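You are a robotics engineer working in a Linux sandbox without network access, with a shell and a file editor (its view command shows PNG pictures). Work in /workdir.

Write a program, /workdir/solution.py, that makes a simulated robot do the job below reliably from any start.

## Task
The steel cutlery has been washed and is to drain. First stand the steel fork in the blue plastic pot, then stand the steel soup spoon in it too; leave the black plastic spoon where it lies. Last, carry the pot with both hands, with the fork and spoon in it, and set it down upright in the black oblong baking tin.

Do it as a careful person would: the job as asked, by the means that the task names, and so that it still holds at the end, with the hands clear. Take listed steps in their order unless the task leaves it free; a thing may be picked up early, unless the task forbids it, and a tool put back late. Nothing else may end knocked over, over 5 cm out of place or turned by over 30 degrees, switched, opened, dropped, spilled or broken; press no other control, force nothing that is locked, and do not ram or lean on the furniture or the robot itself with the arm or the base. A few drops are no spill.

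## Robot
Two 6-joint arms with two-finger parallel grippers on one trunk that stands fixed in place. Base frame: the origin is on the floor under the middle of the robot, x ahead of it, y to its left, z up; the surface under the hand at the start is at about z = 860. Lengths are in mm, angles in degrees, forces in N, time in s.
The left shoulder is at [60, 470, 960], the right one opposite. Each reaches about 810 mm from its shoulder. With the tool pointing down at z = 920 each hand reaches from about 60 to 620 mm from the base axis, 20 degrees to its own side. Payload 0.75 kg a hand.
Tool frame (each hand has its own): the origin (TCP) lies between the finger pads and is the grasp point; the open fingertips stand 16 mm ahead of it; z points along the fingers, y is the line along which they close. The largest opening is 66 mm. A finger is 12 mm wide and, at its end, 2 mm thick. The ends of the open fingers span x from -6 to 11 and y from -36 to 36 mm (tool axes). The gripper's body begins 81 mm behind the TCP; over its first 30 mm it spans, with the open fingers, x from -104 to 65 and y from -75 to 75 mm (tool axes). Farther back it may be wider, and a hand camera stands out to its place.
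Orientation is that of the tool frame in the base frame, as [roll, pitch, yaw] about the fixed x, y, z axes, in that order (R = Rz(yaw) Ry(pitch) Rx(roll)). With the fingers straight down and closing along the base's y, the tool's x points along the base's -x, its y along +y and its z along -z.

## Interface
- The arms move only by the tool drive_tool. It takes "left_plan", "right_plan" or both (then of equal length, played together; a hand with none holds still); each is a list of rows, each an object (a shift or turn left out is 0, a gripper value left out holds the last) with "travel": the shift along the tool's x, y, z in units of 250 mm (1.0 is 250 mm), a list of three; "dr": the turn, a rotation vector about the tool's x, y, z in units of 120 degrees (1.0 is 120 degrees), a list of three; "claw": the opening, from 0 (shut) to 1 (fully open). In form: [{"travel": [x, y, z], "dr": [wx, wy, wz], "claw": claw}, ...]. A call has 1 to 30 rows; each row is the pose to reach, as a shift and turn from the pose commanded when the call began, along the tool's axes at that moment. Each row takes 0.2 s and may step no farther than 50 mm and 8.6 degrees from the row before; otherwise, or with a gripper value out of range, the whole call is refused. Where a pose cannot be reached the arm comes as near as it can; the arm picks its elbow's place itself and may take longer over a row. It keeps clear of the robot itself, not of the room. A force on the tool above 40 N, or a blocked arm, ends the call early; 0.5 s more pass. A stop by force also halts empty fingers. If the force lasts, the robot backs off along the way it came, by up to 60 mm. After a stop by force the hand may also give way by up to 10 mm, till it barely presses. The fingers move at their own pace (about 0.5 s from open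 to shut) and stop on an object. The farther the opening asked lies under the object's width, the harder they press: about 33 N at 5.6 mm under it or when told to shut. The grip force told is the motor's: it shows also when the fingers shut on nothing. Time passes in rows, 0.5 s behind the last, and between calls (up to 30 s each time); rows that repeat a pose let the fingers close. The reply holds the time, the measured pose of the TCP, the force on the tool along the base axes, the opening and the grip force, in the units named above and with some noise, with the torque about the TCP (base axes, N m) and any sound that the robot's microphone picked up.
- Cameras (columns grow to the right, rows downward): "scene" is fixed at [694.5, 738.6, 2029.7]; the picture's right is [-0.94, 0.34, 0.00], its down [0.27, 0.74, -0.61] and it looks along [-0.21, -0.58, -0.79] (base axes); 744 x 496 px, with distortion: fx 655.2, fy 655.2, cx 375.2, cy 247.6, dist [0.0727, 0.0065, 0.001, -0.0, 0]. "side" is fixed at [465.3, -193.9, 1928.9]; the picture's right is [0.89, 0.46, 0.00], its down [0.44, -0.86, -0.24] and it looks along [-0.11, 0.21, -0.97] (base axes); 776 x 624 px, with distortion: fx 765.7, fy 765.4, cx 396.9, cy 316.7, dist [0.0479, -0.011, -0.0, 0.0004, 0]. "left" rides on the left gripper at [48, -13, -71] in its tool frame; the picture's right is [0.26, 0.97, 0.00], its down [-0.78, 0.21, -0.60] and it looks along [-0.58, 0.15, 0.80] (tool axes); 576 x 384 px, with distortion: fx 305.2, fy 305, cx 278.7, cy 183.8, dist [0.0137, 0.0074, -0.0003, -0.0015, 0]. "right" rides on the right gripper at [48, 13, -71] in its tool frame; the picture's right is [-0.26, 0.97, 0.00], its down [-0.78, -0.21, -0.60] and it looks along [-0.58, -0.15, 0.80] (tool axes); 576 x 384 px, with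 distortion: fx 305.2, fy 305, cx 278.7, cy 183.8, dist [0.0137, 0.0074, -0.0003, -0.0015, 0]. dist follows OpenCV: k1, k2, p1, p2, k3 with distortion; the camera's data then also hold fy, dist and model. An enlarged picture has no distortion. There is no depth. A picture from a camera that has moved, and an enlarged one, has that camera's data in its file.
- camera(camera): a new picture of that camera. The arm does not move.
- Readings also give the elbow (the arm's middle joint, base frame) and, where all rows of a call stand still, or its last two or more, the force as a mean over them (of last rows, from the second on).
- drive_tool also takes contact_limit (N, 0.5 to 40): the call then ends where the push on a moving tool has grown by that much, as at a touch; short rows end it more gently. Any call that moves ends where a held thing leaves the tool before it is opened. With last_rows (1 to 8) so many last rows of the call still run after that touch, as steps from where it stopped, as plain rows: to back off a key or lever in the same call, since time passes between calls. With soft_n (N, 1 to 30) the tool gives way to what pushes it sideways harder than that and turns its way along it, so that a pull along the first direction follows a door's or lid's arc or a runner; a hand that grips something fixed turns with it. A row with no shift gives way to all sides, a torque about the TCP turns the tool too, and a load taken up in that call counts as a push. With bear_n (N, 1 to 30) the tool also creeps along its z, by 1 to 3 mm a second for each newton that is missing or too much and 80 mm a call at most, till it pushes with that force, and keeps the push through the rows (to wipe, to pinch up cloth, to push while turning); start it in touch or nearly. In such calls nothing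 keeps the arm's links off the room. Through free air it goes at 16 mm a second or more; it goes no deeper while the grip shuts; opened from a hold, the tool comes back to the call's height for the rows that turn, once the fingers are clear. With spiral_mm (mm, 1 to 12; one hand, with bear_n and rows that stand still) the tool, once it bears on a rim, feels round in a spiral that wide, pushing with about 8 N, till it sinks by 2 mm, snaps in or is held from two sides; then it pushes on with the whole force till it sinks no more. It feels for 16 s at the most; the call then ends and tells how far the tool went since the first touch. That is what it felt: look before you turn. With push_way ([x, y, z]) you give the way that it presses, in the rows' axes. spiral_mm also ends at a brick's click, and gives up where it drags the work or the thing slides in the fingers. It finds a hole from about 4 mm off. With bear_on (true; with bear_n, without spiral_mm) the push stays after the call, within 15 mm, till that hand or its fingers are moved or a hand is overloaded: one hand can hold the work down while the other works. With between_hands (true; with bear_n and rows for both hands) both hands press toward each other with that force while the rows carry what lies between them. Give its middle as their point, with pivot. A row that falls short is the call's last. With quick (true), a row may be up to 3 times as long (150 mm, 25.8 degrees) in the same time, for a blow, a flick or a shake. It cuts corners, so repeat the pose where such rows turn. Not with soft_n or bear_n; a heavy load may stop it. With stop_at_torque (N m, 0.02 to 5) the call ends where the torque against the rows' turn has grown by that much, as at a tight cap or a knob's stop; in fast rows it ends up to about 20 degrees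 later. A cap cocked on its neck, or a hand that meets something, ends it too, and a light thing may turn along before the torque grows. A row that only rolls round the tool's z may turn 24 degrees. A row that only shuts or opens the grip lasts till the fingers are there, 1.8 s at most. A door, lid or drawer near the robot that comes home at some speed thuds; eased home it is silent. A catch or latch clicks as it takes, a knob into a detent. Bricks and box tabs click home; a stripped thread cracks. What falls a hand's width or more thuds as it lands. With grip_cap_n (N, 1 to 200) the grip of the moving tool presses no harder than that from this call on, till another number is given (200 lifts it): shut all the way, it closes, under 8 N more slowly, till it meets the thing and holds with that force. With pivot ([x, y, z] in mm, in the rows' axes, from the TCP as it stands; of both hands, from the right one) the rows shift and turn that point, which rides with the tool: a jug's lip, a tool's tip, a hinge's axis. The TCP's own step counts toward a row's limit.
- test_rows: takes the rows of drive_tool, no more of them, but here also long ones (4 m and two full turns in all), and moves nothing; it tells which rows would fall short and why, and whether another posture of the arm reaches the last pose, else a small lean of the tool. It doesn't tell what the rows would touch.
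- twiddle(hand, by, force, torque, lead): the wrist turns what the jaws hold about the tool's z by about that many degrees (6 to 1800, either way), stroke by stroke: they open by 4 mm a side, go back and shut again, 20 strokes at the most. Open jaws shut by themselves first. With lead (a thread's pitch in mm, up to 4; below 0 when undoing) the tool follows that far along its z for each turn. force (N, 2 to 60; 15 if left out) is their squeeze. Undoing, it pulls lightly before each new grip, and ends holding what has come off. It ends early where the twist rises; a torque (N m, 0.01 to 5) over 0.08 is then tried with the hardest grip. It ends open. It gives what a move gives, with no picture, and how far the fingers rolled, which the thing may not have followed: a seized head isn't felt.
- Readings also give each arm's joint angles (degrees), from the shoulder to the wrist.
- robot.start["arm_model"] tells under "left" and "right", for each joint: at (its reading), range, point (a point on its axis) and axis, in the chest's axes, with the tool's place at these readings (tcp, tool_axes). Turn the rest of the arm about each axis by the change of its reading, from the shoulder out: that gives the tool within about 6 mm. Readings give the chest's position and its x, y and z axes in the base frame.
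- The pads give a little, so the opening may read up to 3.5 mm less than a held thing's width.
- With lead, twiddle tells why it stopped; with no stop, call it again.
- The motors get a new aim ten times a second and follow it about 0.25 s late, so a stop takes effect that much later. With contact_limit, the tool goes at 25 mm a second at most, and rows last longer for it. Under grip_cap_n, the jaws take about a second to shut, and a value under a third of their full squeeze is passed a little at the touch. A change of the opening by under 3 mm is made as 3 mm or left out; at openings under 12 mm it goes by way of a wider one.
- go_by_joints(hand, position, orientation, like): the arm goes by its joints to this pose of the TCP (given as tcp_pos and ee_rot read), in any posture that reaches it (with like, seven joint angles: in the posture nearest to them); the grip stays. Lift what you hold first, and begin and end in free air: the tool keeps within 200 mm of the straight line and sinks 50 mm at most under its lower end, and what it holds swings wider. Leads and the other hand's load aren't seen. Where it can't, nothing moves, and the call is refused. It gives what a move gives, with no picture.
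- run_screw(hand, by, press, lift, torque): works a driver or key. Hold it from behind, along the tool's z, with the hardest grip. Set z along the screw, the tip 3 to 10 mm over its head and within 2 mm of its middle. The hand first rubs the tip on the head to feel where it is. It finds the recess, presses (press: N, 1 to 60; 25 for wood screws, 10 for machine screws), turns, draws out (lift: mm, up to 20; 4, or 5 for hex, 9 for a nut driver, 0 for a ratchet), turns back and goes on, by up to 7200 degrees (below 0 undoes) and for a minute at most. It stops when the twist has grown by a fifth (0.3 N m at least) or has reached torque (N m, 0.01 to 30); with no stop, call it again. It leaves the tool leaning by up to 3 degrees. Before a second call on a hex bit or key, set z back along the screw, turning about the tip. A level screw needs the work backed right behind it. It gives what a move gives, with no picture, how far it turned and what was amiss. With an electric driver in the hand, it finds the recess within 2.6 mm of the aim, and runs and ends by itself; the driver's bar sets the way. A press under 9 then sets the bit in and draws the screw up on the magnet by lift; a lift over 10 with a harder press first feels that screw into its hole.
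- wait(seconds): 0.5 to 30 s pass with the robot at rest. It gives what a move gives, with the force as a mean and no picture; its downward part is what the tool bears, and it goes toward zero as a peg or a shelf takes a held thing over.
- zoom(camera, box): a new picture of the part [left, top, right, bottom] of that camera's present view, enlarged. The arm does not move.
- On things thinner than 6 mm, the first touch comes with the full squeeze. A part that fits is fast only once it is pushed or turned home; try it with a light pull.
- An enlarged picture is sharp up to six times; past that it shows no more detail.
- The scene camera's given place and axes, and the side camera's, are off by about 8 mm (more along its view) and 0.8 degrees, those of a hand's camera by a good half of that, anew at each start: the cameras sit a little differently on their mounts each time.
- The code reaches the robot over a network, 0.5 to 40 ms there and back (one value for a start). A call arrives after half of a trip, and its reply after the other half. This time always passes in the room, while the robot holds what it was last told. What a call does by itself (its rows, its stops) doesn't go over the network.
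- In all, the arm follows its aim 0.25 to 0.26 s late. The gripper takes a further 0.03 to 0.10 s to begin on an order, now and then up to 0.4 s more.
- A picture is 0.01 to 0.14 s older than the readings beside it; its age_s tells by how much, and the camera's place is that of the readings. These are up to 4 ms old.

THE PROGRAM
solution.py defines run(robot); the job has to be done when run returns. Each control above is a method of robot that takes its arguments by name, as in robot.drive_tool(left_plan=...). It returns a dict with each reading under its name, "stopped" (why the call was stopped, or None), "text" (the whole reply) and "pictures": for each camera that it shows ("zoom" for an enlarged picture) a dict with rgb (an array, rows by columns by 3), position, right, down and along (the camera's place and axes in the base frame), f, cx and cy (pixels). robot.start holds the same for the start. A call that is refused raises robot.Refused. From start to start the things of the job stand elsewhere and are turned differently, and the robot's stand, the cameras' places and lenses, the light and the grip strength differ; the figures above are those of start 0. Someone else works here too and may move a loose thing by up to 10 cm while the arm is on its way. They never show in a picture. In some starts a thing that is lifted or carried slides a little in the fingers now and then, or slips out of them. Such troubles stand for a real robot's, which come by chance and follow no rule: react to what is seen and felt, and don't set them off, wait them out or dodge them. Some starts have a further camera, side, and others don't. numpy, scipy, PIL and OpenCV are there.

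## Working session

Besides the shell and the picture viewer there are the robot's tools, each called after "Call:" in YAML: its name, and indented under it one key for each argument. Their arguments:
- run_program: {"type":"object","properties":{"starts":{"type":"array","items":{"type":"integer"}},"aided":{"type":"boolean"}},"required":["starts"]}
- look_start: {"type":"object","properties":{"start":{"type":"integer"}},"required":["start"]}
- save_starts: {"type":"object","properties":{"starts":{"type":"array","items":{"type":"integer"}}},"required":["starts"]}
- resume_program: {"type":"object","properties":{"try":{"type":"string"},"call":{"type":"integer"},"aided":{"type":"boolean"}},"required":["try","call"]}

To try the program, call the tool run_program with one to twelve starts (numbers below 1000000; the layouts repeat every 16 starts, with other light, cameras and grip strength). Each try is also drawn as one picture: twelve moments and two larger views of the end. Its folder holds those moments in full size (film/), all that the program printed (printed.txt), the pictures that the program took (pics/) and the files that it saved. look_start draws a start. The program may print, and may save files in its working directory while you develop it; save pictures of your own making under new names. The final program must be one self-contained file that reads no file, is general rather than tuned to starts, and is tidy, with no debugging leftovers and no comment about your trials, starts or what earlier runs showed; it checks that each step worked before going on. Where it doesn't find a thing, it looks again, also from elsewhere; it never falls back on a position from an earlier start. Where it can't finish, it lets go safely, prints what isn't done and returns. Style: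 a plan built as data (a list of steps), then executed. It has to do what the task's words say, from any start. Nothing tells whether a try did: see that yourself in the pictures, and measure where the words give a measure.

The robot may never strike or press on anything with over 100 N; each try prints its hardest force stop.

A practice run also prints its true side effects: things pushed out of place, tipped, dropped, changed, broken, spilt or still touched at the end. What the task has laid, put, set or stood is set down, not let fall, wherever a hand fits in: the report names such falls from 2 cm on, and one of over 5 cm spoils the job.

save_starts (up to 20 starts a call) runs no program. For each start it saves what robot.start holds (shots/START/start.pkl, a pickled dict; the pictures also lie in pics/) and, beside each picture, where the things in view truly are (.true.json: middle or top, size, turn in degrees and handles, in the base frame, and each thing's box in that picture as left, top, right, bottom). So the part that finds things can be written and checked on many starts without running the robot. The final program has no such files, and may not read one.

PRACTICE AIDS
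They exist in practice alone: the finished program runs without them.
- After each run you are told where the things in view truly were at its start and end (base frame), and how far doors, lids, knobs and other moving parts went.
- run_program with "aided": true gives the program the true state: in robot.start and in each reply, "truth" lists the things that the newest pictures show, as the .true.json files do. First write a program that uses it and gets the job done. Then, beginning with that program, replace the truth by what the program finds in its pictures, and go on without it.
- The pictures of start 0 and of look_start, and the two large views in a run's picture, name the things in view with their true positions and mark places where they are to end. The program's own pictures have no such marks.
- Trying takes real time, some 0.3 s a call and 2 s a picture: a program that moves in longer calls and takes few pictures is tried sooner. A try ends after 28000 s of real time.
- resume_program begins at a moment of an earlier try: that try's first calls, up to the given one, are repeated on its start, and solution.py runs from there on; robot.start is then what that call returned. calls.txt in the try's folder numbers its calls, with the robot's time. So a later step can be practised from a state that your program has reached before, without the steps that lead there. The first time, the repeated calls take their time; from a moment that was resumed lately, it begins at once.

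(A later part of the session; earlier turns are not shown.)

```bash
cd /workdir && cat -n src/d_job.py | sed -n 380,900p
```

```text
   380	    lean, seat = SEATS[count]
   381	    axes = turn(0, 0, heading + 180.0) @ turn(0, 90.0 - lean, 0)
   382	    places = ((-2.0, POT_HEIGHT + 22.0), (0.25 * seat - 2.0, POT_HEIGHT - 25.0), (seat, POT_FLOOR))
   383	    tips = [pot.at + level(heading) * ahead + UP * height for ahead, height in places]
   384	    return [Pose(tip - axes[:, 0] * PIECE_LENGTH, axes).then(in_hand.inverse()) for tip in tips]
   385	
   386	
   387	def choose_heading(arm, in_hand, room):
   388	    """The cost and heading of the best insertion.  The handles are to lean one way, clear of the hands."""
   389	    wished = next(iter(room.standing.values()), 0.0)
   390	    options, points = [], hand_points(PICK_GAP)
   391	    for heading in range(-90, 91, 15):
   392	        poses = insertion(in_hand, room.pot, heading, len(room.standing))
   393	        cost = abs(wrapped(heading - wished)) / 25 + strain(arm, poses)
   394	        if np.isfinite(cost):
   395	            hand = poses[-1].place(points)
   396	            clearance = min(replace(room, standing={}).clearance(hand).min(), hand[:, 2].min() - COUNTER_Z)
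   397	            options.append((cost + penalty(clearance, 16.0, 5.0) if clearance > 4.0 else np.inf, heading))
   398	    return cheapest(options)
   399	
   400	
   401	def find_load(view, held):
   402	    """The held piece's place in the hand; None if it has swung too far from the last known one to be sure of."""
   403	    known = held.arm.pose.then(held.in_hand)
   404	    fits = [fit_outline(view, held.arm.pose.then(held.moved(swing, slide)), piece_border(held.kind), any_edge,
   405	                        (6, 0.5, 1, 2, 4, 0.8), (4, 2.5, 1.5), held.pinch)
   406	            for swing, slide in product(range(-7, 43, 7), (0, -10, 10))]
   407	    fit = max((fit for fit in fits if fit.good(0.25, 0.58)), default=None,
   408	              key=lambda fit: fit.support + 0.15 * fit.contrast - norm(middle_of(fit.pose) - middle_of(known)) / 220)
   409	    if fit and known.inverse().then(fit.pose).tilt < 19.0:
   410	        return held.arm.pose.inverse().then(fit.pose)
   411	    return None
   412	
   413	
   414	def look_at_load(job):
   415	    """A view from the hand that holds a piece, from which the piece's place in the fingers is renewed."""
   416	    held, arm = job.held, job.held.arm
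   417	    check_grip(job)
   418	    view = job.rig.look(arm.hand)
   419	    in_hand = find_load(view, held)
   420	    if not in_hand:
   421	        held.swung = True
   422	        raise Setback(f"the {held.kind} has swung in the fingers")
   423	    held.in_hand = in_hand
   424	    return view.without([arm.pose.then(held.in_hand).place(part) for part in PIECE_PARTS[held.kind]], 4)
   425	
   426	
   427	def pot_lookout(job, view, mouth, heading):
   428	    """A pose near the one over the pot's mouth from which the camera sees the pot past the fingers."""
   429	    arm = job.held.arm
   430	    body = np.vstack([job.held.points(), hand_points(arm.gap)])
   431	    marks = job.room.pot.place(np.vstack([ring(POT_RADIUS + 28.0, POT_HEIGHT, 48), POT_BODY[::4]]))
   432	    options = []
   433	    for dip, back, aside, up in product(range(0, 76, 15), range(0, 151, 50), range(-120, 121, 30), (25, 60)):
   434	        shift = level(heading + 90.0) * aside - level(heading) * back + UP * up
   435	        pose = Pose(mouth.at + shift, mouth.axes @ turn(0, -dip, 0))
   436	        seen = sample(view.clear, view.project(arm.pose.then(pose.inverse()).place(marks))[None]).mean()
   437	        if seen > 0.25:
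   438	            cost = norm(shift) / 800 + dip / 400 + strain(arm, [pose, pose.toward(mouth, 0.5), mouth]) / 20
   439	            cost += penalty(middle_of(pose.then(job.held.in_hand))[0], FRONT_X, 90.0)
   440	            options.append((cost - min(seen, 0.7), pose))
   441	    for cost, pose in sorted(options, key=lambda option: option[0]):
   442	        clearances = (job.room.clearance(points).min() for points in
   443	                      (pose.place(body), swept([pose, pose.toward(mouth, 0.7)], body)))
   444	        if np.isfinite(cost) and all(gap > least for gap, least in zip(clearances, (25.0, 12.0))):
   445	            return pose
   446	    return mouth.shifted(40.0 * UP - 30.0 * level(heading))
   447	
   448	
   449	def check_pot_is_at(job, view, pot):
   450	    """Raise a Setback, with the hand drawn up and the pot found anew, unless the view shows the pot there."""
   451	    if pot is None or pot_mismatch(view, pot) > 0.3:
   452	        job.rig.rise(job.held.arm, LOOKOUT_Z + 20.0, step=12.0)
   453	        survey(job, ("pot",))
   454	        raise Setback("the pot is not under the hand")
   455	
   456	
   457	def note_standing(job, kind, heading, doubtful=False):
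   458	    """Count a piece that has left the hand at the pot as standing in it, unless it is seen lying.
   459	    Where there is doubt, or no new handle shows over the rim, it is sought from every viewpoint."""
   460	    job.room.standing[kind], before = heading, job.rig.wide
   461	    found = survey(job, ("pot",), glanced=[kind])
   462	    shows = any(new_over_rim(before[camera], view, job.room.pot) > 220.0 for camera, view in job.rig.wide.items())
   463	    if kind in found or ((doubtful or not shows) and kind in survey(job, ("pot",), sought=[kind])):
   464	        del job.room.standing[kind]
   465	        raise Setback(f"the {kind} lies beside the pot")
   466	
   467	
   468	def stand_in_pot(job, kind):
   469	    rig, held, arm, count = job.rig, job.held, job.held.arm, len(job.room.standing)
   470	    rig.grip([arm], 0.0)
   471	    check_grip(job)
   472	    head_z = arm.pose.then(held.in_hand).place([PIECE_LENGTH, 0, 0])[2]
   473	    rig.rise(arm, max(CLEAR_Z, arm.pose.at[2] + COUNTER_Z + POT_HEIGHT + 30.0 - head_z))
   474	    view = None if held.swung else look_at_load(job)
   475	    heading = choose_heading(arm, held.in_hand, job.room)[1]
   476	    if held.swung or heading is None:
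   477	        lay_down(job)
   478	        raise Setback(f"this grip on the {kind} will not do")
   479	    mouth = insertion(held.in_hand, job.room.pot, heading, count)[0]
   480	    rig.travel(arm, pot_lookout(job, view, mouth, heading), job.room, [held.points()])
   481	    view = look_at_load(job)
   482	    pot = pot_near(view, job.room.pot)
   483	    check_pot_is_at(job, view, pot)
   484	    pot = upright_about(pot, POT_HEIGHT)
   485	    for stage, step in ((0, 20.0), (1, 10.0)):
   486	        for _ in range(3):
   487	            rig.settle({arm: insertion(held.in_hand, pot, heading, count)[stage]}, step=step, within=4.0)
   488	            view = look_at_load(job)
   489	            pot = upright_about(pot_by_rim(view, pot) or pot, POT_HEIGHT)
   490	            check_pot_is_at(job, view, pot)
   491	            tip = arm.pose.then(held.in_hand).place([PIECE_LENGTH, 0, 0])
   492	            if norm((tip - pot.at)[:2]) < 20.0:
   493	                break
   494	    missing = arm.forward(arm.aim).at - arm.pose.at
   495	    rig.move({arm: insertion(held.in_hand, pot, heading, count)[2].shifted(missing + 12.0 * UP)}, step=10.0)
   496	    check_grip(job)
   497	    rig.lower_to_touch([arm], 42.0)
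   498	    check_pot_is_at(job, look_at_load(job), pot)
   499	    rig.grip([arm], PICK_GAP / FULL_GAP)
   500	    job.held, job.room.standing[kind] = None, heading
   501	    rig.move({arm: arm.forward(arm.aim).shifted(45.0 * UP - 40.0 * level(heading))}, step=12.0, claw=1.0)
   502	    rig.move({arm: arm.forward(arm.aim).shifted(70.0 * UP)})
   503	    note_standing(job, kind, heading)
   504	
   505	
   506	# ---------------------------------------------------------------- carrying the pot
   507	
   508	GRIP_HEIGHT = 70.0         # where the wall still tapers, and the hand's camera just clears the tin's rim
   509	GRIP_PITCH = 67.0
   510	GRIP_REACH = 33.5          # how far from the pot's axis a hand's open fingertips meet its wall
   511	SQUEEZE = 9.5              # ample for the pot's weight; much more would make it see-saw between the soft arms
   512	HARDEST_SQUEEZE = 13.5
   513	LIFT = TIN_HEIGHT + 20.0
   514	SLIDE_LIMIT = 12.0
   515	STAND_OFF = 70.0
   516	SPOT_RANGE = np.array([82.0, 54.0])            # how far from the tin's middle the pot may be set down
   517	
   518	
   519	def cradle(pot, heading, back=0.0):
   520	    """The tool pose in which both open fingertips touch the pot's wall, or stand so far back from it."""
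   521	    axes = pointing(heading, GRIP_PITCH)
   522	    return pot.then(Pose(UP * GRIP_HEIGHT - level(heading) * (GRIP_REACH + back) - axes @ FINGER_END, axes))
   523	
   524	
   525	@dataclass
   526	class Carry:
   527	    """The pot pressed between the fingertips of the two hands."""
   528	    headings: dict       # from where each hand presses, in the pot's axes
   529	    aims: dict           # the tool poses aimed at, in the pot's axes
   530	    stood: dict          # the standing pot as each hand's camera showed it
   531	    tins: dict           # the tin as each fixed camera showed it
   532	    origin: Pose         # where the pot was taken, by the fixed cameras
   533	    pot: Pose            # where it is meant to be, by the fixed cameras
   534	    offset: np.ndarray   # from a place by the fixed cameras to the same place by the arms' readings
   535	    force: float = SQUEEZE
   536	    slid: float = 0.0    # how far the pot has slid down between the fingers
   537	    above: float = 0.0   # how far it was last seen above where it is meant to be
   538	    lifted: bool = False
   539	
   540	    @property
   541	    def across(self):
   542	        """The way from the left hand to the right one."""
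   543	        left, right = self.headings.values()
   544	        return self.pot.axes @ level(heading_of(level(left) - level(right)))
   545	
   546	    @property
   547	    def height(self):
   548	        return self.pot.at[2] - COUNTER_Z
   549	
   550	    def goals(self):
   551	        return {arm: self.pot.shifted(self.offset).then(aim) for arm, aim in self.aims.items()}
   552	
   553	    def misses(self):
   554	        return np.array([arm.pose.at - goal.at for arm, goal in self.goals().items()])
   555	
   556	    def trim(self, arm, shift):
   557	        self.aims[arm] = self.aims[arm].shifted(np.clip(shift, -7.0, 7.0) @ self.pot.axes)
   558	
   559	    def squeeze(self):
   560	        for arm in self.headings:
   561	            arm.push = -arm.side * self.force * self.across
   562	
   563	    def note_slide(self, depth):
   564	        """The pot hangs so much lower between the hands than it did: press harder."""
   565	        self.slid += depth
   566	        self.pot = self.pot.shifted(-depth * UP)
   567	        self.aims = {arm: aim.shifted(depth * UP) for arm, aim in self.aims.items()}
   568	        self.force = min(self.force + 2.0, HARDEST_SQUEEZE)
   569	
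   570	    def relax(self, share):
   571	        """Let the aims follow the hands where the pot holds them apart, so that only the squeeze bears on it."""
   572	        left, right = self.misses()
   573	        for arm in self.headings:
   574	            self.trim(arm, share / 2 * arm.side * (right - left) * [1, 1, 0])
   575	
   576	
   577	def spots_in(tin):
   578	    """Places in the tin with their costs: the nearer to its middle, the better."""
   579	    grid = np.array(list(product(np.linspace(-1, 1, 9), np.linspace(-1, 1, 7))))
   580	    return tin.place(np.pad(grid * SPOT_RANGE, ((0, 0), (0, 1)))) * [1, 1, 0] + UP * COUNTER_Z, norm(grid) ** 2
   581	
   582	
   583	def spots_aside(job):
   584	    """Places on the counter with their costs: the barer and the farther from the hindered place, the better."""
   585	    places = box_points((290, 430), (-180, 180), (COUNTER_Z, COUNTER_Z), pitch=20)
   586	    rooms = [Overhead(view, WORK_AREA, 0.0, 2.0).room_at([places])[0] for view in job.rig.wide.values()]
   587	    room, distance = np.max(rooms, 0), norm((places - job.hindered)[:, :2])
   588	    costs = penalty(room, 110.0, 18.0) + penalty(distance, 210.0, 35.0) + (places[:, 1] / 150.0) ** 2
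   589	    return places, np.where(room > POT_RADIUS + 12.0, costs, np.inf)
   590	
   591	
   592	def choose_spot(headings, pot, spots):
   593	    """The cost and pose of the best of these spots that both arms reach with ease.
   594	    The pot may be turned on the way, which lets the farther arm reach straighter."""
   595	    places, own_costs = spots
   596	    begin, options = on_counter(*pot.at[:2], pot.heading), []
   597	    for twist in (-30.0, -15.0, 0.0, 15.0, 30.0):
   598	        costs = own_costs + abs(twist) / 40
   599	        for arm, heading in headings.items():
   600	            tool = cradle(Pose(LIFT * UP), heading + twist)
   601	            costs += overreach(arm.stretch(Pose(tool.at + places, tool.axes)))
   602	        spot = Pose(places[costs.argmin()], turn(0, 0, twist))
   603	        way = [begin.toward(spot, share).shifted(LIFT * UP) for share in np.linspace(0, 1, 6)] + [spot]
   604	        cramps = (cramp(arm, [cradle(pose, heading) for pose in way] + [cradle(spot, heading, 40.0)])
   605	                  for arm, heading in headings.items())
   606	        options.append((costs.min() + sum(cramps), spot))
   607	    return cheapest(options)
   608	
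   609	
   610	def choose_headings(rig, pot, spots):
   611	    """From where each hand is to come at the pot: as nearly opposite as the arms' reach allows."""
   612	    options = []
   613	    for left, right in product(range(-110, -39, 10), range(40, 111, 10)):
   614	        headings = dict(zip(rig.arms.values(), (left, right)))
   615	        cost = ((180 - right + left) / 36) ** 2 if 130 <= right - left <= 180 else np.inf
   616	        for arm, heading in headings.items():
   617	            back = cradle(pot, heading, STAND_OFF)
   618	            cost += strain(arm, [back.shifted(110.0 * UP), back.shifted(55.0 * UP), back, cradle(pot, heading)])
   619	        if np.isfinite(cost):
   620	            options.append((cost + choose_spot(headings, pot, spots)[0], headings))
   621	    headings = cheapest(options)[1]
   622	    if not headings:
   623	        raise Setback("the two hands cannot reach both the pot and its goal")
   624	    return headings
   625	
   626	
   627	def pot_in_cradle(rig, arm, back=0.0, slid=0.0):
   628	    """The pot as a hand's camera shows it at the fingertips, or so far before them; or None."""
   629	    view, expected = rig.look(arm.hand), arm.pose.then(cradle(Pose(np.zeros(3)), 0.0, back).inverse())
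   630	    fits = [fit_outline(view, expected.shifted(UP * z), body_border(POT_BODY), pot_edge, (5, 5, 8, 8, 8, 0.01),
   631	                        (12, 8, 5, 3, 2, 1.5), (0, 0, GRIP_HEIGHT)) for z in (-slid, -slid - 12.0)]
   632	    return best_of(fits, seen=0.25, support=0.55)
   633	
   634	
   635	def take_pot(job, _):
   636	    rig = job.rig
   637	    survey(job, ("pot", "tin"))
   638	    headings = choose_headings(rig, job.room.pot, spots_in(job.room.tin) if job.hindered is None else spots_aside(job))
   639	    pots = dict.fromkeys(headings, job.room.pot)
   640	    for arm, heading in headings.items():
   641	        rig.travel(arm, cradle(pots[arm], heading, STAND_OFF).shifted(110.0 * UP), job.room, claw=1.0)
   642	    for back in (STAND_OFF, 30.0):
   643	        check_pot_has_stayed(job)
   644	        rig.settle({arm: cradle(pots[arm], heading, back) for arm, heading in headings.items()})
   645	        for arm in headings:
   646	            pot = pot_near(rig.look(arm.hand), pots[arm])
   647	            if not pot:
   648	                raise Setback(f"the pot is not before the {arm.hand} hand")
   649	            pots[arm] = upright_about(pot, GRIP_HEIGHT)
   650	    rig.settle({arm: cradle(pots[arm], heading, 10.0) for arm, heading in headings.items()}, step=8.0)
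   651	    stood = {arm: pot_in_cradle(rig, arm, 10.0) for arm in headings}
   652	    if not all(stood.values()):
   653	        back_away(rig, headings)
   654	        raise Setback("the pot is not between the hands")
   655	    tins = {camera: find_tin(view.without([job.room.pot.place(POT_BODY)], 4)) for camera, view in rig.wide.items()}
   656	    origin, middle = on_counter(*job.room.pot.at[:2]), np.mean([pot.at for pot in pots.values()], 0)
   657	    aims = {arm: arm.forward(arm.aim).shifted(level(heading) * 8.0 - middle) for arm, heading in headings.items()}
   658	    job.carry = carry = Carry(headings, aims, stood, tins, origin, origin, middle - origin.at)
   659	    rig.move(carry.goals(), step=3.0)
   660	    for _ in range(3):
   661	        carry.relax(0.8)
   662	        press_in_place(job)
   663	
   664	
   665	def press_in_place(job):
   666	    carry = job.carry
   667	    carry.squeeze()
   668	    for arm, goal in carry.goals().items():
   669	        arm.aim = arm.line(goal, 10.0)[-1]             # not as a move, so that the friction stays taken up
   670	    job.rig.move(carry.goals(), hold=2)
   671	
   672	
   673	def back_away(rig, arms):
   674	    for arm in arms:
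   675	        arm.aim, arm.push = arm.joints, np.zeros(3)
   676	    for back, up in ((16.0, 0.0), (30.0, 20.0)):
   677	        rig.move({arm: arm.forward(arm.aim).shifted(up * UP - back * level(heading_of(arm.pose.axes[:, 2])))
   678	                  for arm in arms}, step=8.0, hold=0)
   679	
   680	
   681	def let_go_of_pot(job):
   682	    carry, job.carry = job.carry, None
   683	    job.pot_let_go, job.hindered = job.hindered is None, None
   684	    job.room.pot = on_counter(*carry.pot.at[:2])
   685	    job.room.standing = {kind: heading + carry.pot.heading for kind, heading in job.room.standing.items()}
   686	    back_away(job.rig, carry.headings)
   687	
   688	
   689	def steady_pot(job):
   690	    """Look at the pot from both hands, and trim their aims so that it hangs upright where it is meant to."""
   691	    carry = job.carry
   692	    pots = {arm: pot for arm in carry.headings if (pot := pot_in_cradle(job.rig, arm, slid=carry.slid))}
   693	    if not pots:
   694	        left, right = carry.misses()
   695	        if (left - right) @ carry.across < 7.0:
   696	            return
   697	        let_go_of_pot(job)
   698	        raise Setback("the pot is no longer between the hands")
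   699	    carry.relax(0.6)
   700	    tips = [pot.inverse().then(arm.pose).place(FINGER_END) for arm, pot in pots.items()]
   701	    leans = [pot.axes[:, 2] - carry.pot.axes @ carry.stood[arm].axes[:, 2] for arm, pot in pots.items()]
   702	    moves = [pot.place(UP * GRIP_HEIGHT) - carry.stood[arm].place(UP * GRIP_HEIGHT) for arm, pot in pots.items()]
   703	    slide = np.mean(tips, 0)[2] - GRIP_HEIGHT - carry.slid
   704	    if slide > 6.0:
   705	        carry.note_slide(slide)
   706	        press_in_place(job)
   707	    miss = carry.origin.at + np.mean(moves, 0) - carry.pot.at
   708	    lean, carry.above = np.mean(leans, 0) @ carry.across, miss[2]
   709	    for arm in carry.headings:
   710	        carry.trim(arm, 0.45 * arm.side * GRIP_REACH * lean * UP - 0.5 * miss)
   711	
   712	
   713	def shift_pot(job, pose, step):
   714	    """One short move with the pot, and a look.  A stop ends the squeeze, so that is taken up again at once."""
   715	    carry = job.carry
   716	    carry.pot = pose
   717	    carry.squeeze()
   718	    try:
   719	        job.rig.move(carry.goals(), step=step, hold=0)
   720	    except Setback:
   721	        carry.pot = pose.shifted(carry.misses().mean(0))
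   722	        carry.relax(1.0)
   723	        press_in_place(job)
   724	        raise
   725	    finally:
   726	        steady_pot(job)
   727	
   728	
   729	def move_pot(job, goal, stride, heedful=False):
   730	    """Carry the pot straight to a pose.  If heedful, stop should it slide; if it has slid far and is still
   731	    over the counter, set it down there to take it anew."""
   732	    carry, begin = job.carry, job.carry.pot
   733	    count = int(max(norm(goal.at - begin.at) / stride, abs(goal.heading - begin.heading) / 6.0)) + 1
   734	    for share in np.linspace(0, 1, count + 1)[1:]:
   735	        slid = carry.slid
   736	        shift_pot(job, begin.toward(goal, share), stride / 4)
   737	        if heedful and carry.slid > slid:
   738	            beside_tin = Room(tin=job.room.tin).clearance(raised(carry.pot, 0.0).place(POT_BODY)).min() > 12.0
   739	            if beside_tin and carry.slid > SLIDE_LIMIT:
   740	                set_pot_down(job)
   741	            raise Setback("it has slid between the fingers")
   742	
   743	
   744	def raised(pot, height):
   745	    return on_counter(*pot.at[:2], pot.heading, height)
   746	
   747	
   748	def check_tin_has_stayed(job):
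   749	    """Raise a Setback, with its new place noted, if a fixed camera shows the tin elsewhere past the arms."""
   750	    carry = job.carry
   751	    for camera, before in carry.tins.items():
   752	        view = job.rig.look(camera).without([carry.pot.place(POT_BODY)], 6)
   753	        tin = before and (best_of([fit_tin(view, before, (8, 4, 3))], seen=0.25, support=0.82) or find_tin(view))
   754	        if tin:
   755	            twist = wrapped(2 * (tin.heading - before.heading)) / 2
   756	            if norm(tin.at - before.at) < 12.0 and abs(twist) < 6.0:
   757	                return
   758	            job.room.tin = Pose(job.room.tin.at + tin.at - before.at, turn(0, 0, job.room.tin.heading + twist))
   759	            carry.tins = {camera: tin}
   760	            raise Setback("the tin has been moved")
   761	
   762	
   763	def set_pot_down(job):
   764	    """Lower the pot till it is seen not to follow any more, and let go."""
   765	    carry = job.carry
   766	    if carry.height > 20.0:
   767	        move_pot(job, raised(carry.pot, 20.0), 12.0)
   768	    while carry.height > -12.0:
   769	        shift_pot(job, raised(carry.pot, carry.height - 4.0), 2.0)
   770	        if carry.height < 8.0 and carry.above > 5.0:
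   771	            break
   772	    let_go_of_pot(job)
   773	
   774	
   775	def put_pot_back(job):
   776	    move_pot(job, raised(job.carry.pot, LIFT), 12.0)
   777	    move_pot(job, raised(job.carry.origin, LIFT), 28.0)
   778	    set_pot_down(job)
   779	
   780	
   781	def take_up_friction(job):
   782	    """Raise each hand's aim till the hand begins to follow, so that neither runs ahead and tips the pot."""
   783	    carry = job.carry
   784	    late = {arm: arm.pose.at[2] + 1.5 for arm in carry.headings}
   785	    for _ in range(8):
   786	        late = {arm: height for arm, height in late.items() if arm.pose.at[2] < height}
   787	        if not late:
   788	            break
   789	        for arm in late:
   790	            carry.trim(arm, 2.5 * UP)
   791	        carry.squeeze()
   792	        job.rig.move(carry.goals(), hold=0)
   793	
   794	
   795	def lift_pot(job, _):
   796	    carry = job.carry
   797	    if carry.height < 1.0:
   798	        take_up_friction(job)
   799	    while carry.height < LIFT - 1.0:
   800	        move_pot(job, raised(carry.pot, min(1.3 * carry.height + 7.0, LIFT)), 18.0, heedful=True)
   801	    carry.lifted = True
   802	
   803	
   804	def set_pot_aside(job, _):
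   805	    carry = job.carry
   806	    spot = choose_spot(carry.headings, carry.pot, spots_aside(job))[1]
   807	    lift_pot(job, _)
   808	    move_pot(job, raised(spot or carry.origin, LIFT), 28.0, heedful=True)
   809	    set_pot_down(job)
   810	    job.vain_grasps.clear()
   811	
   812	
   813	def is_within(pot, tin, margin):
   814	    return bool(np.all(np.abs(tin.inverse().place(pot.at)[:2]) < TIN_HALF - margin))
   815	
   816	
   817	def carry_pot(job, _):
   818	    """Carry the pot over the tin, unless it has got there before a setback, and lower it."""
   819	    carry = job.carry
   820	    if not is_within(carry.pot, job.room.tin, 58.0):
   821	        spot = choose_spot(carry.headings, carry.pot, spots_in(job.room.tin))[1]
   822	        if not spot:
   823	            put_pot_back(job)
   824	            raise Setback("the tin is out of reach with this hold on the pot")
   825	        if carry.height < LIFT - 5.0:
   826	            move_pot(job, raised(carry.pot, LIFT), 14.0, heedful=True)
   827	        move_pot(job, raised(spot, LIFT), 28.0, heedful=True)
   828	    for height in (TIN_HEIGHT + 5.0, 20.0):
   829	        check_tin_has_stayed(job)
   830	        if carry.height > height + 1.0:
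   831	            move_pot(job, raised(carry.pot, height), 12.0)
   832	    check_tin_has_stayed(job)
   833	    set_pot_down(job)
   834	
   835	
   836	def look_over(job, _):
   837	    found = survey(job, ("pot", "tin"))
   838	    job.pot_in_tin = job.pot_let_go = is_within(found["pot"], found["tin"], 30.0)
   839	    if not job.pot_in_tin:
   840	        raise Setback("it stands elsewhere")
   841	
   842	
   843	# ---------------------------------------------------------------- the plan
   844	
   845	def is_taken_up(job, kind):
   846	    return kind in job.room.standing or bool(job.held and job.held.kind == kind)
   847	
   848	
   849	@dataclass(frozen=True)
   850	class Step:
   851	    says: str
   852	    act: Callable
   853	    thing: str
   854	    done: Callable
   855	    tries: int = 14
   856	
   857	
   858	PLAN = [
   859	    Step("take the pot, which is in the way", take_pot, "pot", lambda job, _: job.hindered is None or job.carry, 8),
   860	    Step("set the pot aside", set_pot_aside, "pot", lambda job, _: job.hindered is None, tries=6),
   861	    Step("pick up the fork", pick_up, "fork", is_taken_up),
   862	    Step("stand the fork in the pot", stand_in_pot, "fork", lambda job, kind: kind in job.room.standing),
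   863	    Step("pick up the spoon", pick_up, "spoon", is_taken_up),
   864	    Step("stand the spoon in the pot", stand_in_pot, "spoon", lambda job, kind: kind in job.room.standing),
   865	    Step("take the pot in both hands", take_pot, "pot", lambda job, _: job.pot_let_go or job.carry),
   866	    Step("lift the pot", lift_pot, "pot", lambda job, _: job.pot_let_go or (job.carry and job.carry.lifted)),
   867	    Step("set the pot down in the tin", carry_pot, "pot", lambda job, _: job.pot_let_go),
   868	    Step("see the pot stand in the tin", look_over, "pot", lambda job, _: job.pot_in_tin, tries=6),
   869	]
   870	
   871	
   872	def steps_left(job):
   873	    return [step for step in PLAN if not step.done(job, step.thing)]
   874	
   875	
   876	def attempt(job, says, act, *arguments):
   877	    try:
   878	        act(job, *arguments)
   879	    except (Setback, job.rig.robot.Refused) as setback:
   880	        print(f"Could not {says}: {setback}.")
   881	        job.rig.fixed_cameras.reverse()
   882	
   883	
   884	def run(robot):
   885	    """Always go on with the first step whose result does not hold, so that what was lost is done again."""
   886	    job, tries = Job(robot), Counter()
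   887	    while steps_left(job):
   888	        step = steps_left(job)[0]
   889	        tries[step] += 1
   890	        if tries[step] > step.tries:
   891	            break
   892	        attempt(job, step.says, step.act, step.thing)
   893	    undone = "; ".join(step.says for step in steps_left(job))
   894	    if job.held:
   895	        attempt(job, f"lay the {job.held.kind} down", lay_down)
   896	    for says, act in (("put the pot back", put_pot_back), ("set the pot down", set_pot_down)):
   897	        if job.carry:
   898	            attempt(job, says, act)
   899	    for arm in job.free_arms():
   900	        attempt(job, f"take the {arm.hand} hand away", park, arm)
```

```bash
cd /workdir && cat -n src/c_arm.py
```

```text
     1	
     2	# ---------------------------------------------------------------- arms
     3	
     4	def box_points(*spans, pitch=14.0):
     5	    grids = [np.linspace(low, high, int(np.ceil((high - low) / pitch)) + 1) for low, high in spans]
     6	    return np.array(list(product(*grids)))
     7	
     8	
     9	# The hand without its fingers, in tool axes: rail, carriage, motor, housing and camera.
    10	HAND_BODY = np.vstack([
    11	    box_points((-22, 22), (-76, 76), (-102, -76)),
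    12	    box_points((-36, 33), (-40, 40), (-104, -90)),
    13	    box_points((-38, 28), (-28, 28), (-200, -104), pitch=22),
    14	    box_points((-116, -36), (-24, 24), (-142, -103), pitch=18),
    15	    box_points((22, 66), (-23, 23), (-96, -68)),
    16	])
    17	LINK_RADIUS = 48.0
    18	TOUCH_STEP = 1.6
    19	TOUCH_FORCE = 11.0
    20	STIFFNESS = np.array([2.8, 5.0, 6.0, 1.5, 2.5, 1.0])       # N m for a degree, shoulder to wrist
    21	
    22	
    23	def hand_points(gap):
    24	    fingers = [finger_body(side, gap).reshape(-1, 4, 3) for side in (-1, 1)]
    25	    return np.vstack([HAND_BODY] + [np.linspace(a, b, 6).reshape(-1, 3)
    26	                                    for finger in fingers for a, b in zip(finger, finger[1:])])
    27	
    28	
    29	def about(axis, angle):
    30	    c, s = np.cos(np.radians(angle)), np.sin(np.radians(angle))
    31	    if axis == "z":
    32	        return np.array([[c, -s, 0], [s, c, 0], [0, 0, 1]])
    33	    return np.array([[c, 0, s], [0, 1, 0], [-s, 0, c]])
    34	
    35	
    36	def pointing(heading, pitch=0.0):
    37	    """Tool axes with the fingers down and -x toward the heading, then swung toward it by pitch."""
    38	    return about("z", heading) @ about("y", 180.0 - pitch)
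    39	
    40	
    41	class Arm:
    42	    """One arm's kinematics, and what was last asked of it."""
    43	
    44	    def __init__(self, hand, start):
    45	        model = start["arm_model"][hand]
    46	        chest = Pose(np.array(start["chest position"]), np.array(start["chest axes"]).T)
    47	        shoulder, elbow, wrist, tcp = chest.place([model["point"][i] for i in (1, 3, 5)] + [model["tcp"]])
    48	        self.hand, self.side = hand, 1.0 if hand == "right" else -1.0
    49	        self.shoulder = shoulder
    50	        self.upper, self.fore, self.tool = norm(elbow - shoulder), norm(wrist - elbow), norm(tcp - wrist)
    51	        ahead = (elbow - shoulder) @ level(self.side * model["at"][0])
    52	        self.crank = np.degrees(np.arctan2(ahead, (elbow - shoulder)[2])) - model["at"][1]
    53	        self.limits = np.delete(np.array(model["range"]), 2, 0)
    54	        self.read(start)
    55	        self.forget_aim()
    56	
    57	    def read(self, reply):
    58	        axes = Rotation.from_euler("xyz", reply[self.hand + "_ee_rot"], degrees=True).as_matrix()
    59	        self.pose = Pose(np.array(reply[self.hand + "_tcp_pos"], float), axes)
    60	        self.joints = np.delete(np.array(reply[self.hand + "_joint angles"], float), 2)
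    61	        self.gap = reply[self.hand + "_finger_gap"]
    62	        self.force = np.array(reply[self.hand + "_contact_force"], float)
    63	
    64	    def forget_aim(self):
    65	        """After a stop the robot holds the arm where it is, against gravity alone."""
    66	        self.aim, self.sense, self.push = self.joints, np.zeros(6), np.zeros(3)
    67	        self.command = self.command_for(self.joints)
    68	
    69	    def skeleton(self, joints):
    70	        """The elbow, the wrist and the tool's pose."""
    71	        waist = about("z", self.side * joints[0])
    72	        elbow = self.shoulder + waist @ about("y", joints[1] + self.crank)[:, 2] * self.upper
    73	        axes = waist @ about("y", joints[1] + joints[2])
    74	        wrist = elbow + axes[:, 2] * self.fore
    75	        axes = axes @ about("z", self.side * joints[3]) @ about("y", joints[4]) @ about("z", self.side * joints[5])
    76	        return elbow, wrist, Pose(wrist + axes[:, 2] * self.tool, axes)
    77	
    78	    def forward(self, joints):
    79	        return self.skeleton(joints)[2]
    80	
    81	    def stretch(self, pose):
    82	        return norm(pose.at - pose.axes[:, 2] * self.tool - self.shoulder)
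    83	
    84	    def inverse(self, pose):
    85	        """The joint angles for a pose, elbow up and wrist bent forward; None where out of reach."""
    86	        way = pose.at - pose.axes[:, 2] * self.tool - self.shoulder
    87	        far = norm(way)
    88	        if not 90.0 < far < self.upper + self.fore - 4.0:
    89	            return None
    90	        slope = np.arccos(way[2] / far)
    91	        upper = slope - np.arccos((self.upper ** 2 + far ** 2 - self.fore ** 2) / (2 * self.upper * far))
    92	        fore = slope + np.arccos((self.fore ** 2 + far ** 2 - self.upper ** 2) / (2 * self.fore * far))
    93	        waist, upper, fore = heading_of(way), np.degrees(upper) - self.crank, np.degrees(fore)
    94	        rest = (about("z", waist) @ about("y", fore)).T @ pose.axes
    95	        roll, bend, spin = np.degrees([np.arctan2(rest[1, 2], rest[0, 2]), np.arccos(np.clip(rest[2, 2], -1, 1)),
    96	                                       np.arctan2(rest[2, 1], -rest[2, 0])])
    97	        return np.array([self.side * waist, upper, fore - upper, self.side * roll, bend, self.side * spin])
    98	
    99	    def leeway(self, poses):
   100	        """The fewest degrees that the joints keep from their limits and from a straight wrist."""
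   101	        joints = [self.inverse(pose) for pose in poses]
   102	        if any(each is None for each in joints) or np.abs(np.diff(joints, axis=0)).max(initial=0) > 90:
   103	            return -90.0
   104	        joints = np.array(joints)
   105	        return min((joints - self.limits[:, 0]).min(), (self.limits[:, 1] - joints).min(), joints[:, 4].min() - 7)
   106	
   107	    def lag(self, joints):
   108	        """How far the joints rest from their command: sag by gravity, and friction against the last motion."""
   109	        upper, fore = np.radians([joints[1] + self.crank, joints[1] + joints[2]])
   110	        outward = self.forward(joints).axes[:, 2] @ level(self.side * joints[0])
   111	        load = np.sin(upper) + 0.6 * np.sin(fore) + 0.1 * outward
   112	        sag = np.array([0.0, 0.17 + 1.03 * load, 0.4, 0.0, 0.06, 0.0])
   113	        friction = np.array([0.14, 0.52 + 0.52 * load, 0.37, 0.14, 0.22, 0.1])
   114	        return sag - 0.92 * friction * self.sense
   115	
   116	    def command_for(self, joints):
   117	        """The pose to command so that the arm comes to these joint angles, pressing with self.push."""
   118	        self.sense = np.clip(self.sense + (joints - self.aim) / 0.06, -1.0, 1.0)
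   119	        self.aim = joints
   120	        offset = -self.lag(joints)
   121	        if self.push.any():
   122	            at = self.forward(joints).at
   123	            levers = np.array([self.forward(joints + step).at - at for step in np.eye(6) * 0.1]) / np.radians(100.0)
   124	            offset += levers @ self.push / STIFFNESS
   125	        return self.forward(np.clip(joints + offset, *self.limits.T))
   126	
   127	    def line(self, goal, step):
   128	        """Joint angles along the straight way from the present aim to a pose."""
   129	        begin = self.forward(self.aim)
   130	        count = int(max(norm(goal.at - begin.at) / step, norm(turn_of(goal.axes @ begin.axes.T)) / 5.0)) + 1
   131	        path = [self.inverse(begin.toward(goal, share)) for share in np.linspace(0, 1, count + 1)[1:]]
   132	        if any(joints is None for joints in path) or np.abs(np.diff([self.aim, *path], axis=0)).max() > 60:
   133	            raise Setback(f"the {self.hand} hand cannot reach that far")
   134	        return path
   135	
   136	    def links(self, joints):
   137	        elbow, wrist, _ = self.skeleton(joints)
   138	        return np.vstack([np.linspace(self.shoulder, elbow, 8)[3:], np.linspace(elbow, wrist, 10)])
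   139	
   140	    def bodies(self):
   141	        """Convex bodies that cover the arm and its hand as they are now."""
   142	        elbow, wrist, _ = self.skeleton(self.joints)
   143	        disc = ring(LINK_RADIUS, 0.0, 8)
   144	        links = [np.vstack([begin + disc, end + disc]) for begin, end in ((self.shoulder, elbow), (elbow, wrist))]
   145	        fingers = [finger_body(side, self.gap) for side in (-1, 1)]
   146	        return links + [self.pose.place(part) for part in (HAND_BODY, *fingers)]
   147	
   148	
   149	@dataclass
   150	class Room:
   151	    """What is known to stand in the hands' way."""
   152	    pot: Pose = None
   153	    tin: Pose = None
   154	    standing: dict = field(default_factory=dict)           # kind of piece: the heading of its lean
   155	
   156	    def moved(self, motion):
   157	        return replace(self, pot=self.pot and motion.then(self.pot), tin=self.tin and motion.then(self.tin))
   158	
   159	    def clearance(self, points):
   160	        gaps = [np.full(len(points), 200.0)]
   161	        if self.pot is not None:
   162	            local = points - self.pot.at
   163	            gaps.append(outside(norm(local[:, :2]) - POT_RADIUS, local[:, 2] - POT_HEIGHT))
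   164	            for heading in self.standing.values():
   165	                handle = np.linspace(level(heading) * 40 + UP * POT_HEIGHT, level(heading) * 72 + UP * 178, 5)
   166	                gaps.append(norm(local[:, None] - handle).min(1) - 22.0)
   167	        if self.tin is not None:
   168	            local = self.tin.inverse().place(points)
   169	            gaps.append(outside(*(np.abs(local[:, :2]) - TIN_HALF).T, local[:, 2] - TIN_HEIGHT))
   170	        return np.min(gaps, 0)
   171	
   172	
   173	def outside(*excesses):
   174	    """The signed distance from a solid, from how far a point lies beyond each of its bounds."""
   175	    excesses = np.stack(excesses, -1)
   176	    return norm(np.maximum(excesses, 0.0)) + np.minimum(excesses.max(-1), 0.0)
   177	
   178	
   179	class Rig:
   180	    """The robot's two arms and its cameras."""
   181	
   182	    def __init__(self, robot):
   183	        self.robot = robot
   184	        self.arms = {hand: Arm(hand, robot.start) for hand in HANDS}
   185	        self.fixed_cameras = [name for name in ("scene", "side") if name in robot.start["pictures"]]
   186	        self.wide = {name: View(robot.start["pictures"][name]) for name in self.fixed_cameras}
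   187	        self.mount_errors = {hand: [] for hand in HANDS}
   188	        for hand, arm in self.arms.items():
   189	            self.hand_view(arm, robot.start["pictures"][hand])
   190	
   191	    def other(self, arm):
   192	        return self.arms["left" if arm.hand == "right" else "right"]
   193	
   194	    def drive(self, paths, claw=None, hold=1):
   195	        """Play joint paths, one to an arm, together."""
   196	        count = max(len(path) for path in paths.values())
   197	        commands = {}
   198	        for arm, path in paths.items():
   199	            path = np.array([arm.aim, *path])
   200	            marks = np.linspace(0, len(path) - 1, count + 1)
   201	            path = np.array([np.interp(marks, np.arange(len(path)), column) for column in path.T]).T
   202	            first = path[0] + np.clip(path[1] - path[0], -0.13, 0.13)      # takes up the friction
   203	            commands[arm] = [arm.command] + [arm.command_for(joints) for joints in (first, *path[1:])]
   204	        rows = []
   205	        for index in range(count + 1):
   206	            steps = [poses[index].inverse().then(poses[index + 1]) for poses in commands.values()]
   207	            parts = int(max(max(norm(step.at) / 45.0, norm(turn_of(step.axes)) / 8.0) for step in steps)) + 1
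   208	            rows += [{arm: poses[index].toward(poses[index + 1], (part + 1) / parts) for arm, poses in commands.items()}
   209	                     for part in range(parts)]
   210	        rows += rows[-1:] * hold
   211	        for begin in range(0, len(rows), 30):
   212	            self.send(rows[begin:begin + 30], {} if claw is None else {"claw": claw})
   213	
   214	    def send(self, rows, fingers):
   215	        plans = {}
   216	        for arm in rows[0]:
   217	            steps = [arm.command.inverse().then(row[arm]) for row in rows]
   218	            plans[arm.hand + "_plan"] = [{"travel": (step.at / 250.0).tolist(),
   219	                                          "dr": (turn_of(step.axes) / 120.0).tolist(), **fingers} for step in steps]
   220	        reply = self.robot.drive_tool(**plans)
   221	        for arm in self.arms.values():
   222	            arm.read(reply)
   223	        for arm, pose in rows[-1].items():
   224	            arm.command = pose
   225	            if reply["stopped"]:
   226	                arm.forget_aim()
   227	        if reply["stopped"]:
   228	            raise Setback(reply["stopped"])
   229	
   230	    def move(self, goals, step=25.0, **options):
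   231	        """Go straight to a pose with each of these arms."""
   232	        self.drive({arm: arm.line(goal, step) for arm, goal in goals.items()}, **options)
   233	
   234	    def settle(self, goals, step=15.0, within=2.0, **options):
   235	        """Go straight to the poses, and make up for what the readings show to be missing."""
   236	        self.move(goals, step, **options)
   237	        for _ in range(2):
   238	            misses = {arm: goal.at - arm.pose.at for arm, goal in goals.items()}
   239	            if max(norm(miss) for miss in misses.values()) < within:
   240	                break
   241	            self.move({arm: arm.forward(arm.aim).shifted(np.clip(miss, -6, 6)) for arm, miss in misses.items()})
   242	
   243	    def grip(self, arms, claw):
   244	        self.drive({arm: [arm.aim] for arm in arms}, claw=claw, hold=5)
   245	
   246	    def lower_to_touch(self, arms, farthest):
   247	        """Go down in small steps till the readings no longer follow, or the force rises; tells whether they did."""
   248	        heights, forces = [np.mean([arm.pose.at[2] for arm in arms])], []
   249	        for _ in range(int(farthest / TOUCH_STEP)):
   250	            self.move({arm: arm.forward(arm.aim).shifted(-TOUCH_STEP * UP) for arm in arms}, hold=0)
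   251	            heights.append(np.mean([arm.pose.at[2] for arm in arms]))
   252	            forces.append(np.mean([arm.force[2] for arm in arms]))
   253	            stalled = len(heights) > 3 and heights[-4] - heights[-1] < TOUCH_STEP
   254	            if stalled or forces[-1] > np.median(forces[:3]) + TOUCH_FORCE:
   255	                return True
   256	        return False
   257	
   258	    def hover(self, arm, height):
   259	        """Lift off what the hand touches and come down again till it reads this much above it."""
   260	        goal = arm.pose.at[2] + height
   261	        self.move({arm: arm.forward(arm.aim).shifted((height + 9.0) * UP)}, step=5.0, hold=0)
   262	        for _ in range(10):
   263	            above = arm.pose.at[2] - goal
   264	            if above < 0.3:
   265	                break
   266	            self.move({arm: arm.forward(arm.aim).shifted(-min(0.6 * above + 0.2, 3.0) * UP)}, hold=0)
   267	
   268	    def rise(self, arm, height, **options):
   269	        """Go straight up to this height, or as near to it as the joints allow."""
   270	        here = arm.forward(arm.aim)
   271	        poses = [here.shifted(UP * lift) for lift in np.arange(height - here.at[2], 0.0, -15.0)]
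   272	        goal = next((pose for pose in poses if arm.leeway([pose]) > 3.0 and arm.stretch(pose) < 580.0), None)
   273	        if goal is not None:
   274	            self.move({arm: goal}, **options)
   275	
   276	    def path_clearance(self, arm, path, room, load=()):
   277	        """The least distance of the arm, its hand and its load from the room and from the other arm."""
   278	        other = self.other(arm)
   279	        bodies = ((cKDTree(other.forward(other.aim).place(hand_points(FULL_GAP))), 10.0),
   280	                  (cKDTree(other.links(other.aim)), LINK_RADIUS + 10.0))
   281	        shape = np.vstack([hand_points(arm.gap), *load])
   282	        hand = np.vstack([arm.forward(joints).place(shape) for joints in path])
   283	        links = np.vstack([arm.links(joints) for joints in path])
   284	        gaps = []
   285	        for points, radius in ((hand, 0.0), (links, LINK_RADIUS)):
   286	            gaps += [room.clearance(points).min() - radius, points[:, 2].min() - COUNTER_Z - radius]
   287	            gaps += [tree.query(points, distance_upper_bound=200.0)[0].min() - girth - radius for tree, girth in bodies]
   288	        return min(gaps)
   289	
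   290	    def route(self, arm, begin, end, room, load=()):
   291	        """A path through joint space, arched as high as it needs to be, and its clearance."""
   292	        span = np.abs(end - begin)
   293	        count = int(max(span[:3].max() / 3.0, span[3:].sum() / 7.0, 3))
   294	        shares = (1 - np.cos(np.linspace(0, np.pi, int(1.3 * count) + 1)))[:, None] / 2
   295	        wanted = min(self.path_clearance(arm, [begin, end], room, load) - 3.0, 40.0)
   296	        routes = []
   297	        for arch in (0.0, 8.0, 16.0, 26.0):
   298	            path = begin + (end - begin) * shares - arch * np.sqrt(np.sin(np.pi * shares).clip(0)) * np.eye(6)[1]
   299	            path = np.clip(path, *(arm.limits + [2.0, -2.0]).T)
   300	            routes.append((self.path_clearance(arm, path[::2], room, load), path[1:]))
   301	            if routes[-1][0] >= wanted:
   302	                break
   303	        return max(routes, key=lambda route: route[0])
   304	
   305	    def travel(self, arm, goal, room, load=(), **options):
   306	        """Go through free air to a pose, however the wrist has to turn for it."""
   307	        end = arm.inverse(goal)
   308	        if end is None:
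   309	            raise Setback(f"the {arm.hand} hand cannot reach that far")
   310	        clearance, path = self.route(arm, arm.aim, end, room, load)
   311	        if clearance < min(8.0, self.path_clearance(arm, [arm.aim], room, load) - 3.0):
   312	            raise Setback(f"no clear way for the {arm.hand} hand")
   313	        self.drive({arm: path}, **options)
   314	
   315	    def anchor(self, arm):
   316	        """Give the present command again as an absolute pose, so that no error stays in the relative ones."""
   317	        angles = Rotation.from_matrix(arm.command.axes).as_euler("xyz", degrees=True)
   318	        arm.read(self.robot.go_by_joints(hand=arm.hand, position=arm.command.at.tolist(), orientation=angles.tolist(),
   319	                                         like=np.insert(arm.aim, 2, 0.0).tolist()))
   320	
   321	    def look(self, camera):
   322	        picture = self.robot.camera(camera=camera)["pictures"][camera]
   323	        if camera in HANDS:
   324	            return self.hand_view(self.arms[camera], picture)
   325	        return View(picture).without([body for arm in self.arms.values() for body in arm.bodies()], 6)
   326	
   327	    def look_closely(self, camera, points):
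   328	        """An enlarged picture of these points from a fixed camera; None if they are out of its view."""
   329	        wide = self.wide[camera]
   330	        pixels, size = wide.project(points), wide.clear.shape[::-1]
   331	        low, high = np.clip([pixels.min(0), pixels.max(0)], 0, size).astype(int)
   332	        if (high - low).min() < 20:
   333	            return None
   334	        return View(self.robot.zoom(camera=camera, box=[*low.tolist(), *high.tolist()])["pictures"]["zoom"])
   335	
   336	    def hand_view(self, arm, picture):
   337	        """A hand camera's view, set right by where it shows the fingertips, with the fingers left out."""
   338	        view, errors = View(picture), self.mount_errors[arm.hand]
   339	        if arm.gap > 30.0 and len(errors) < 5:
   340	            fit = fit_fingers(view, arm.pose, arm.gap)
   341	            if fit.good(0.9, 0.93):
   342	                errors.append(arm.pose.inverse().then(fit.pose).place([0, 0, FINGERTIP]) - [0, 0, FINGERTIP])
   343	        if errors:
   344	            view.eye -= arm.pose.axes @ np.median(errors, 0)
   345	        for side in (-1, 1):
   346	            view.hide(arm.pose.place(finger_body(side, arm.gap)), 6 if errors else 16)
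   347	        return view
```

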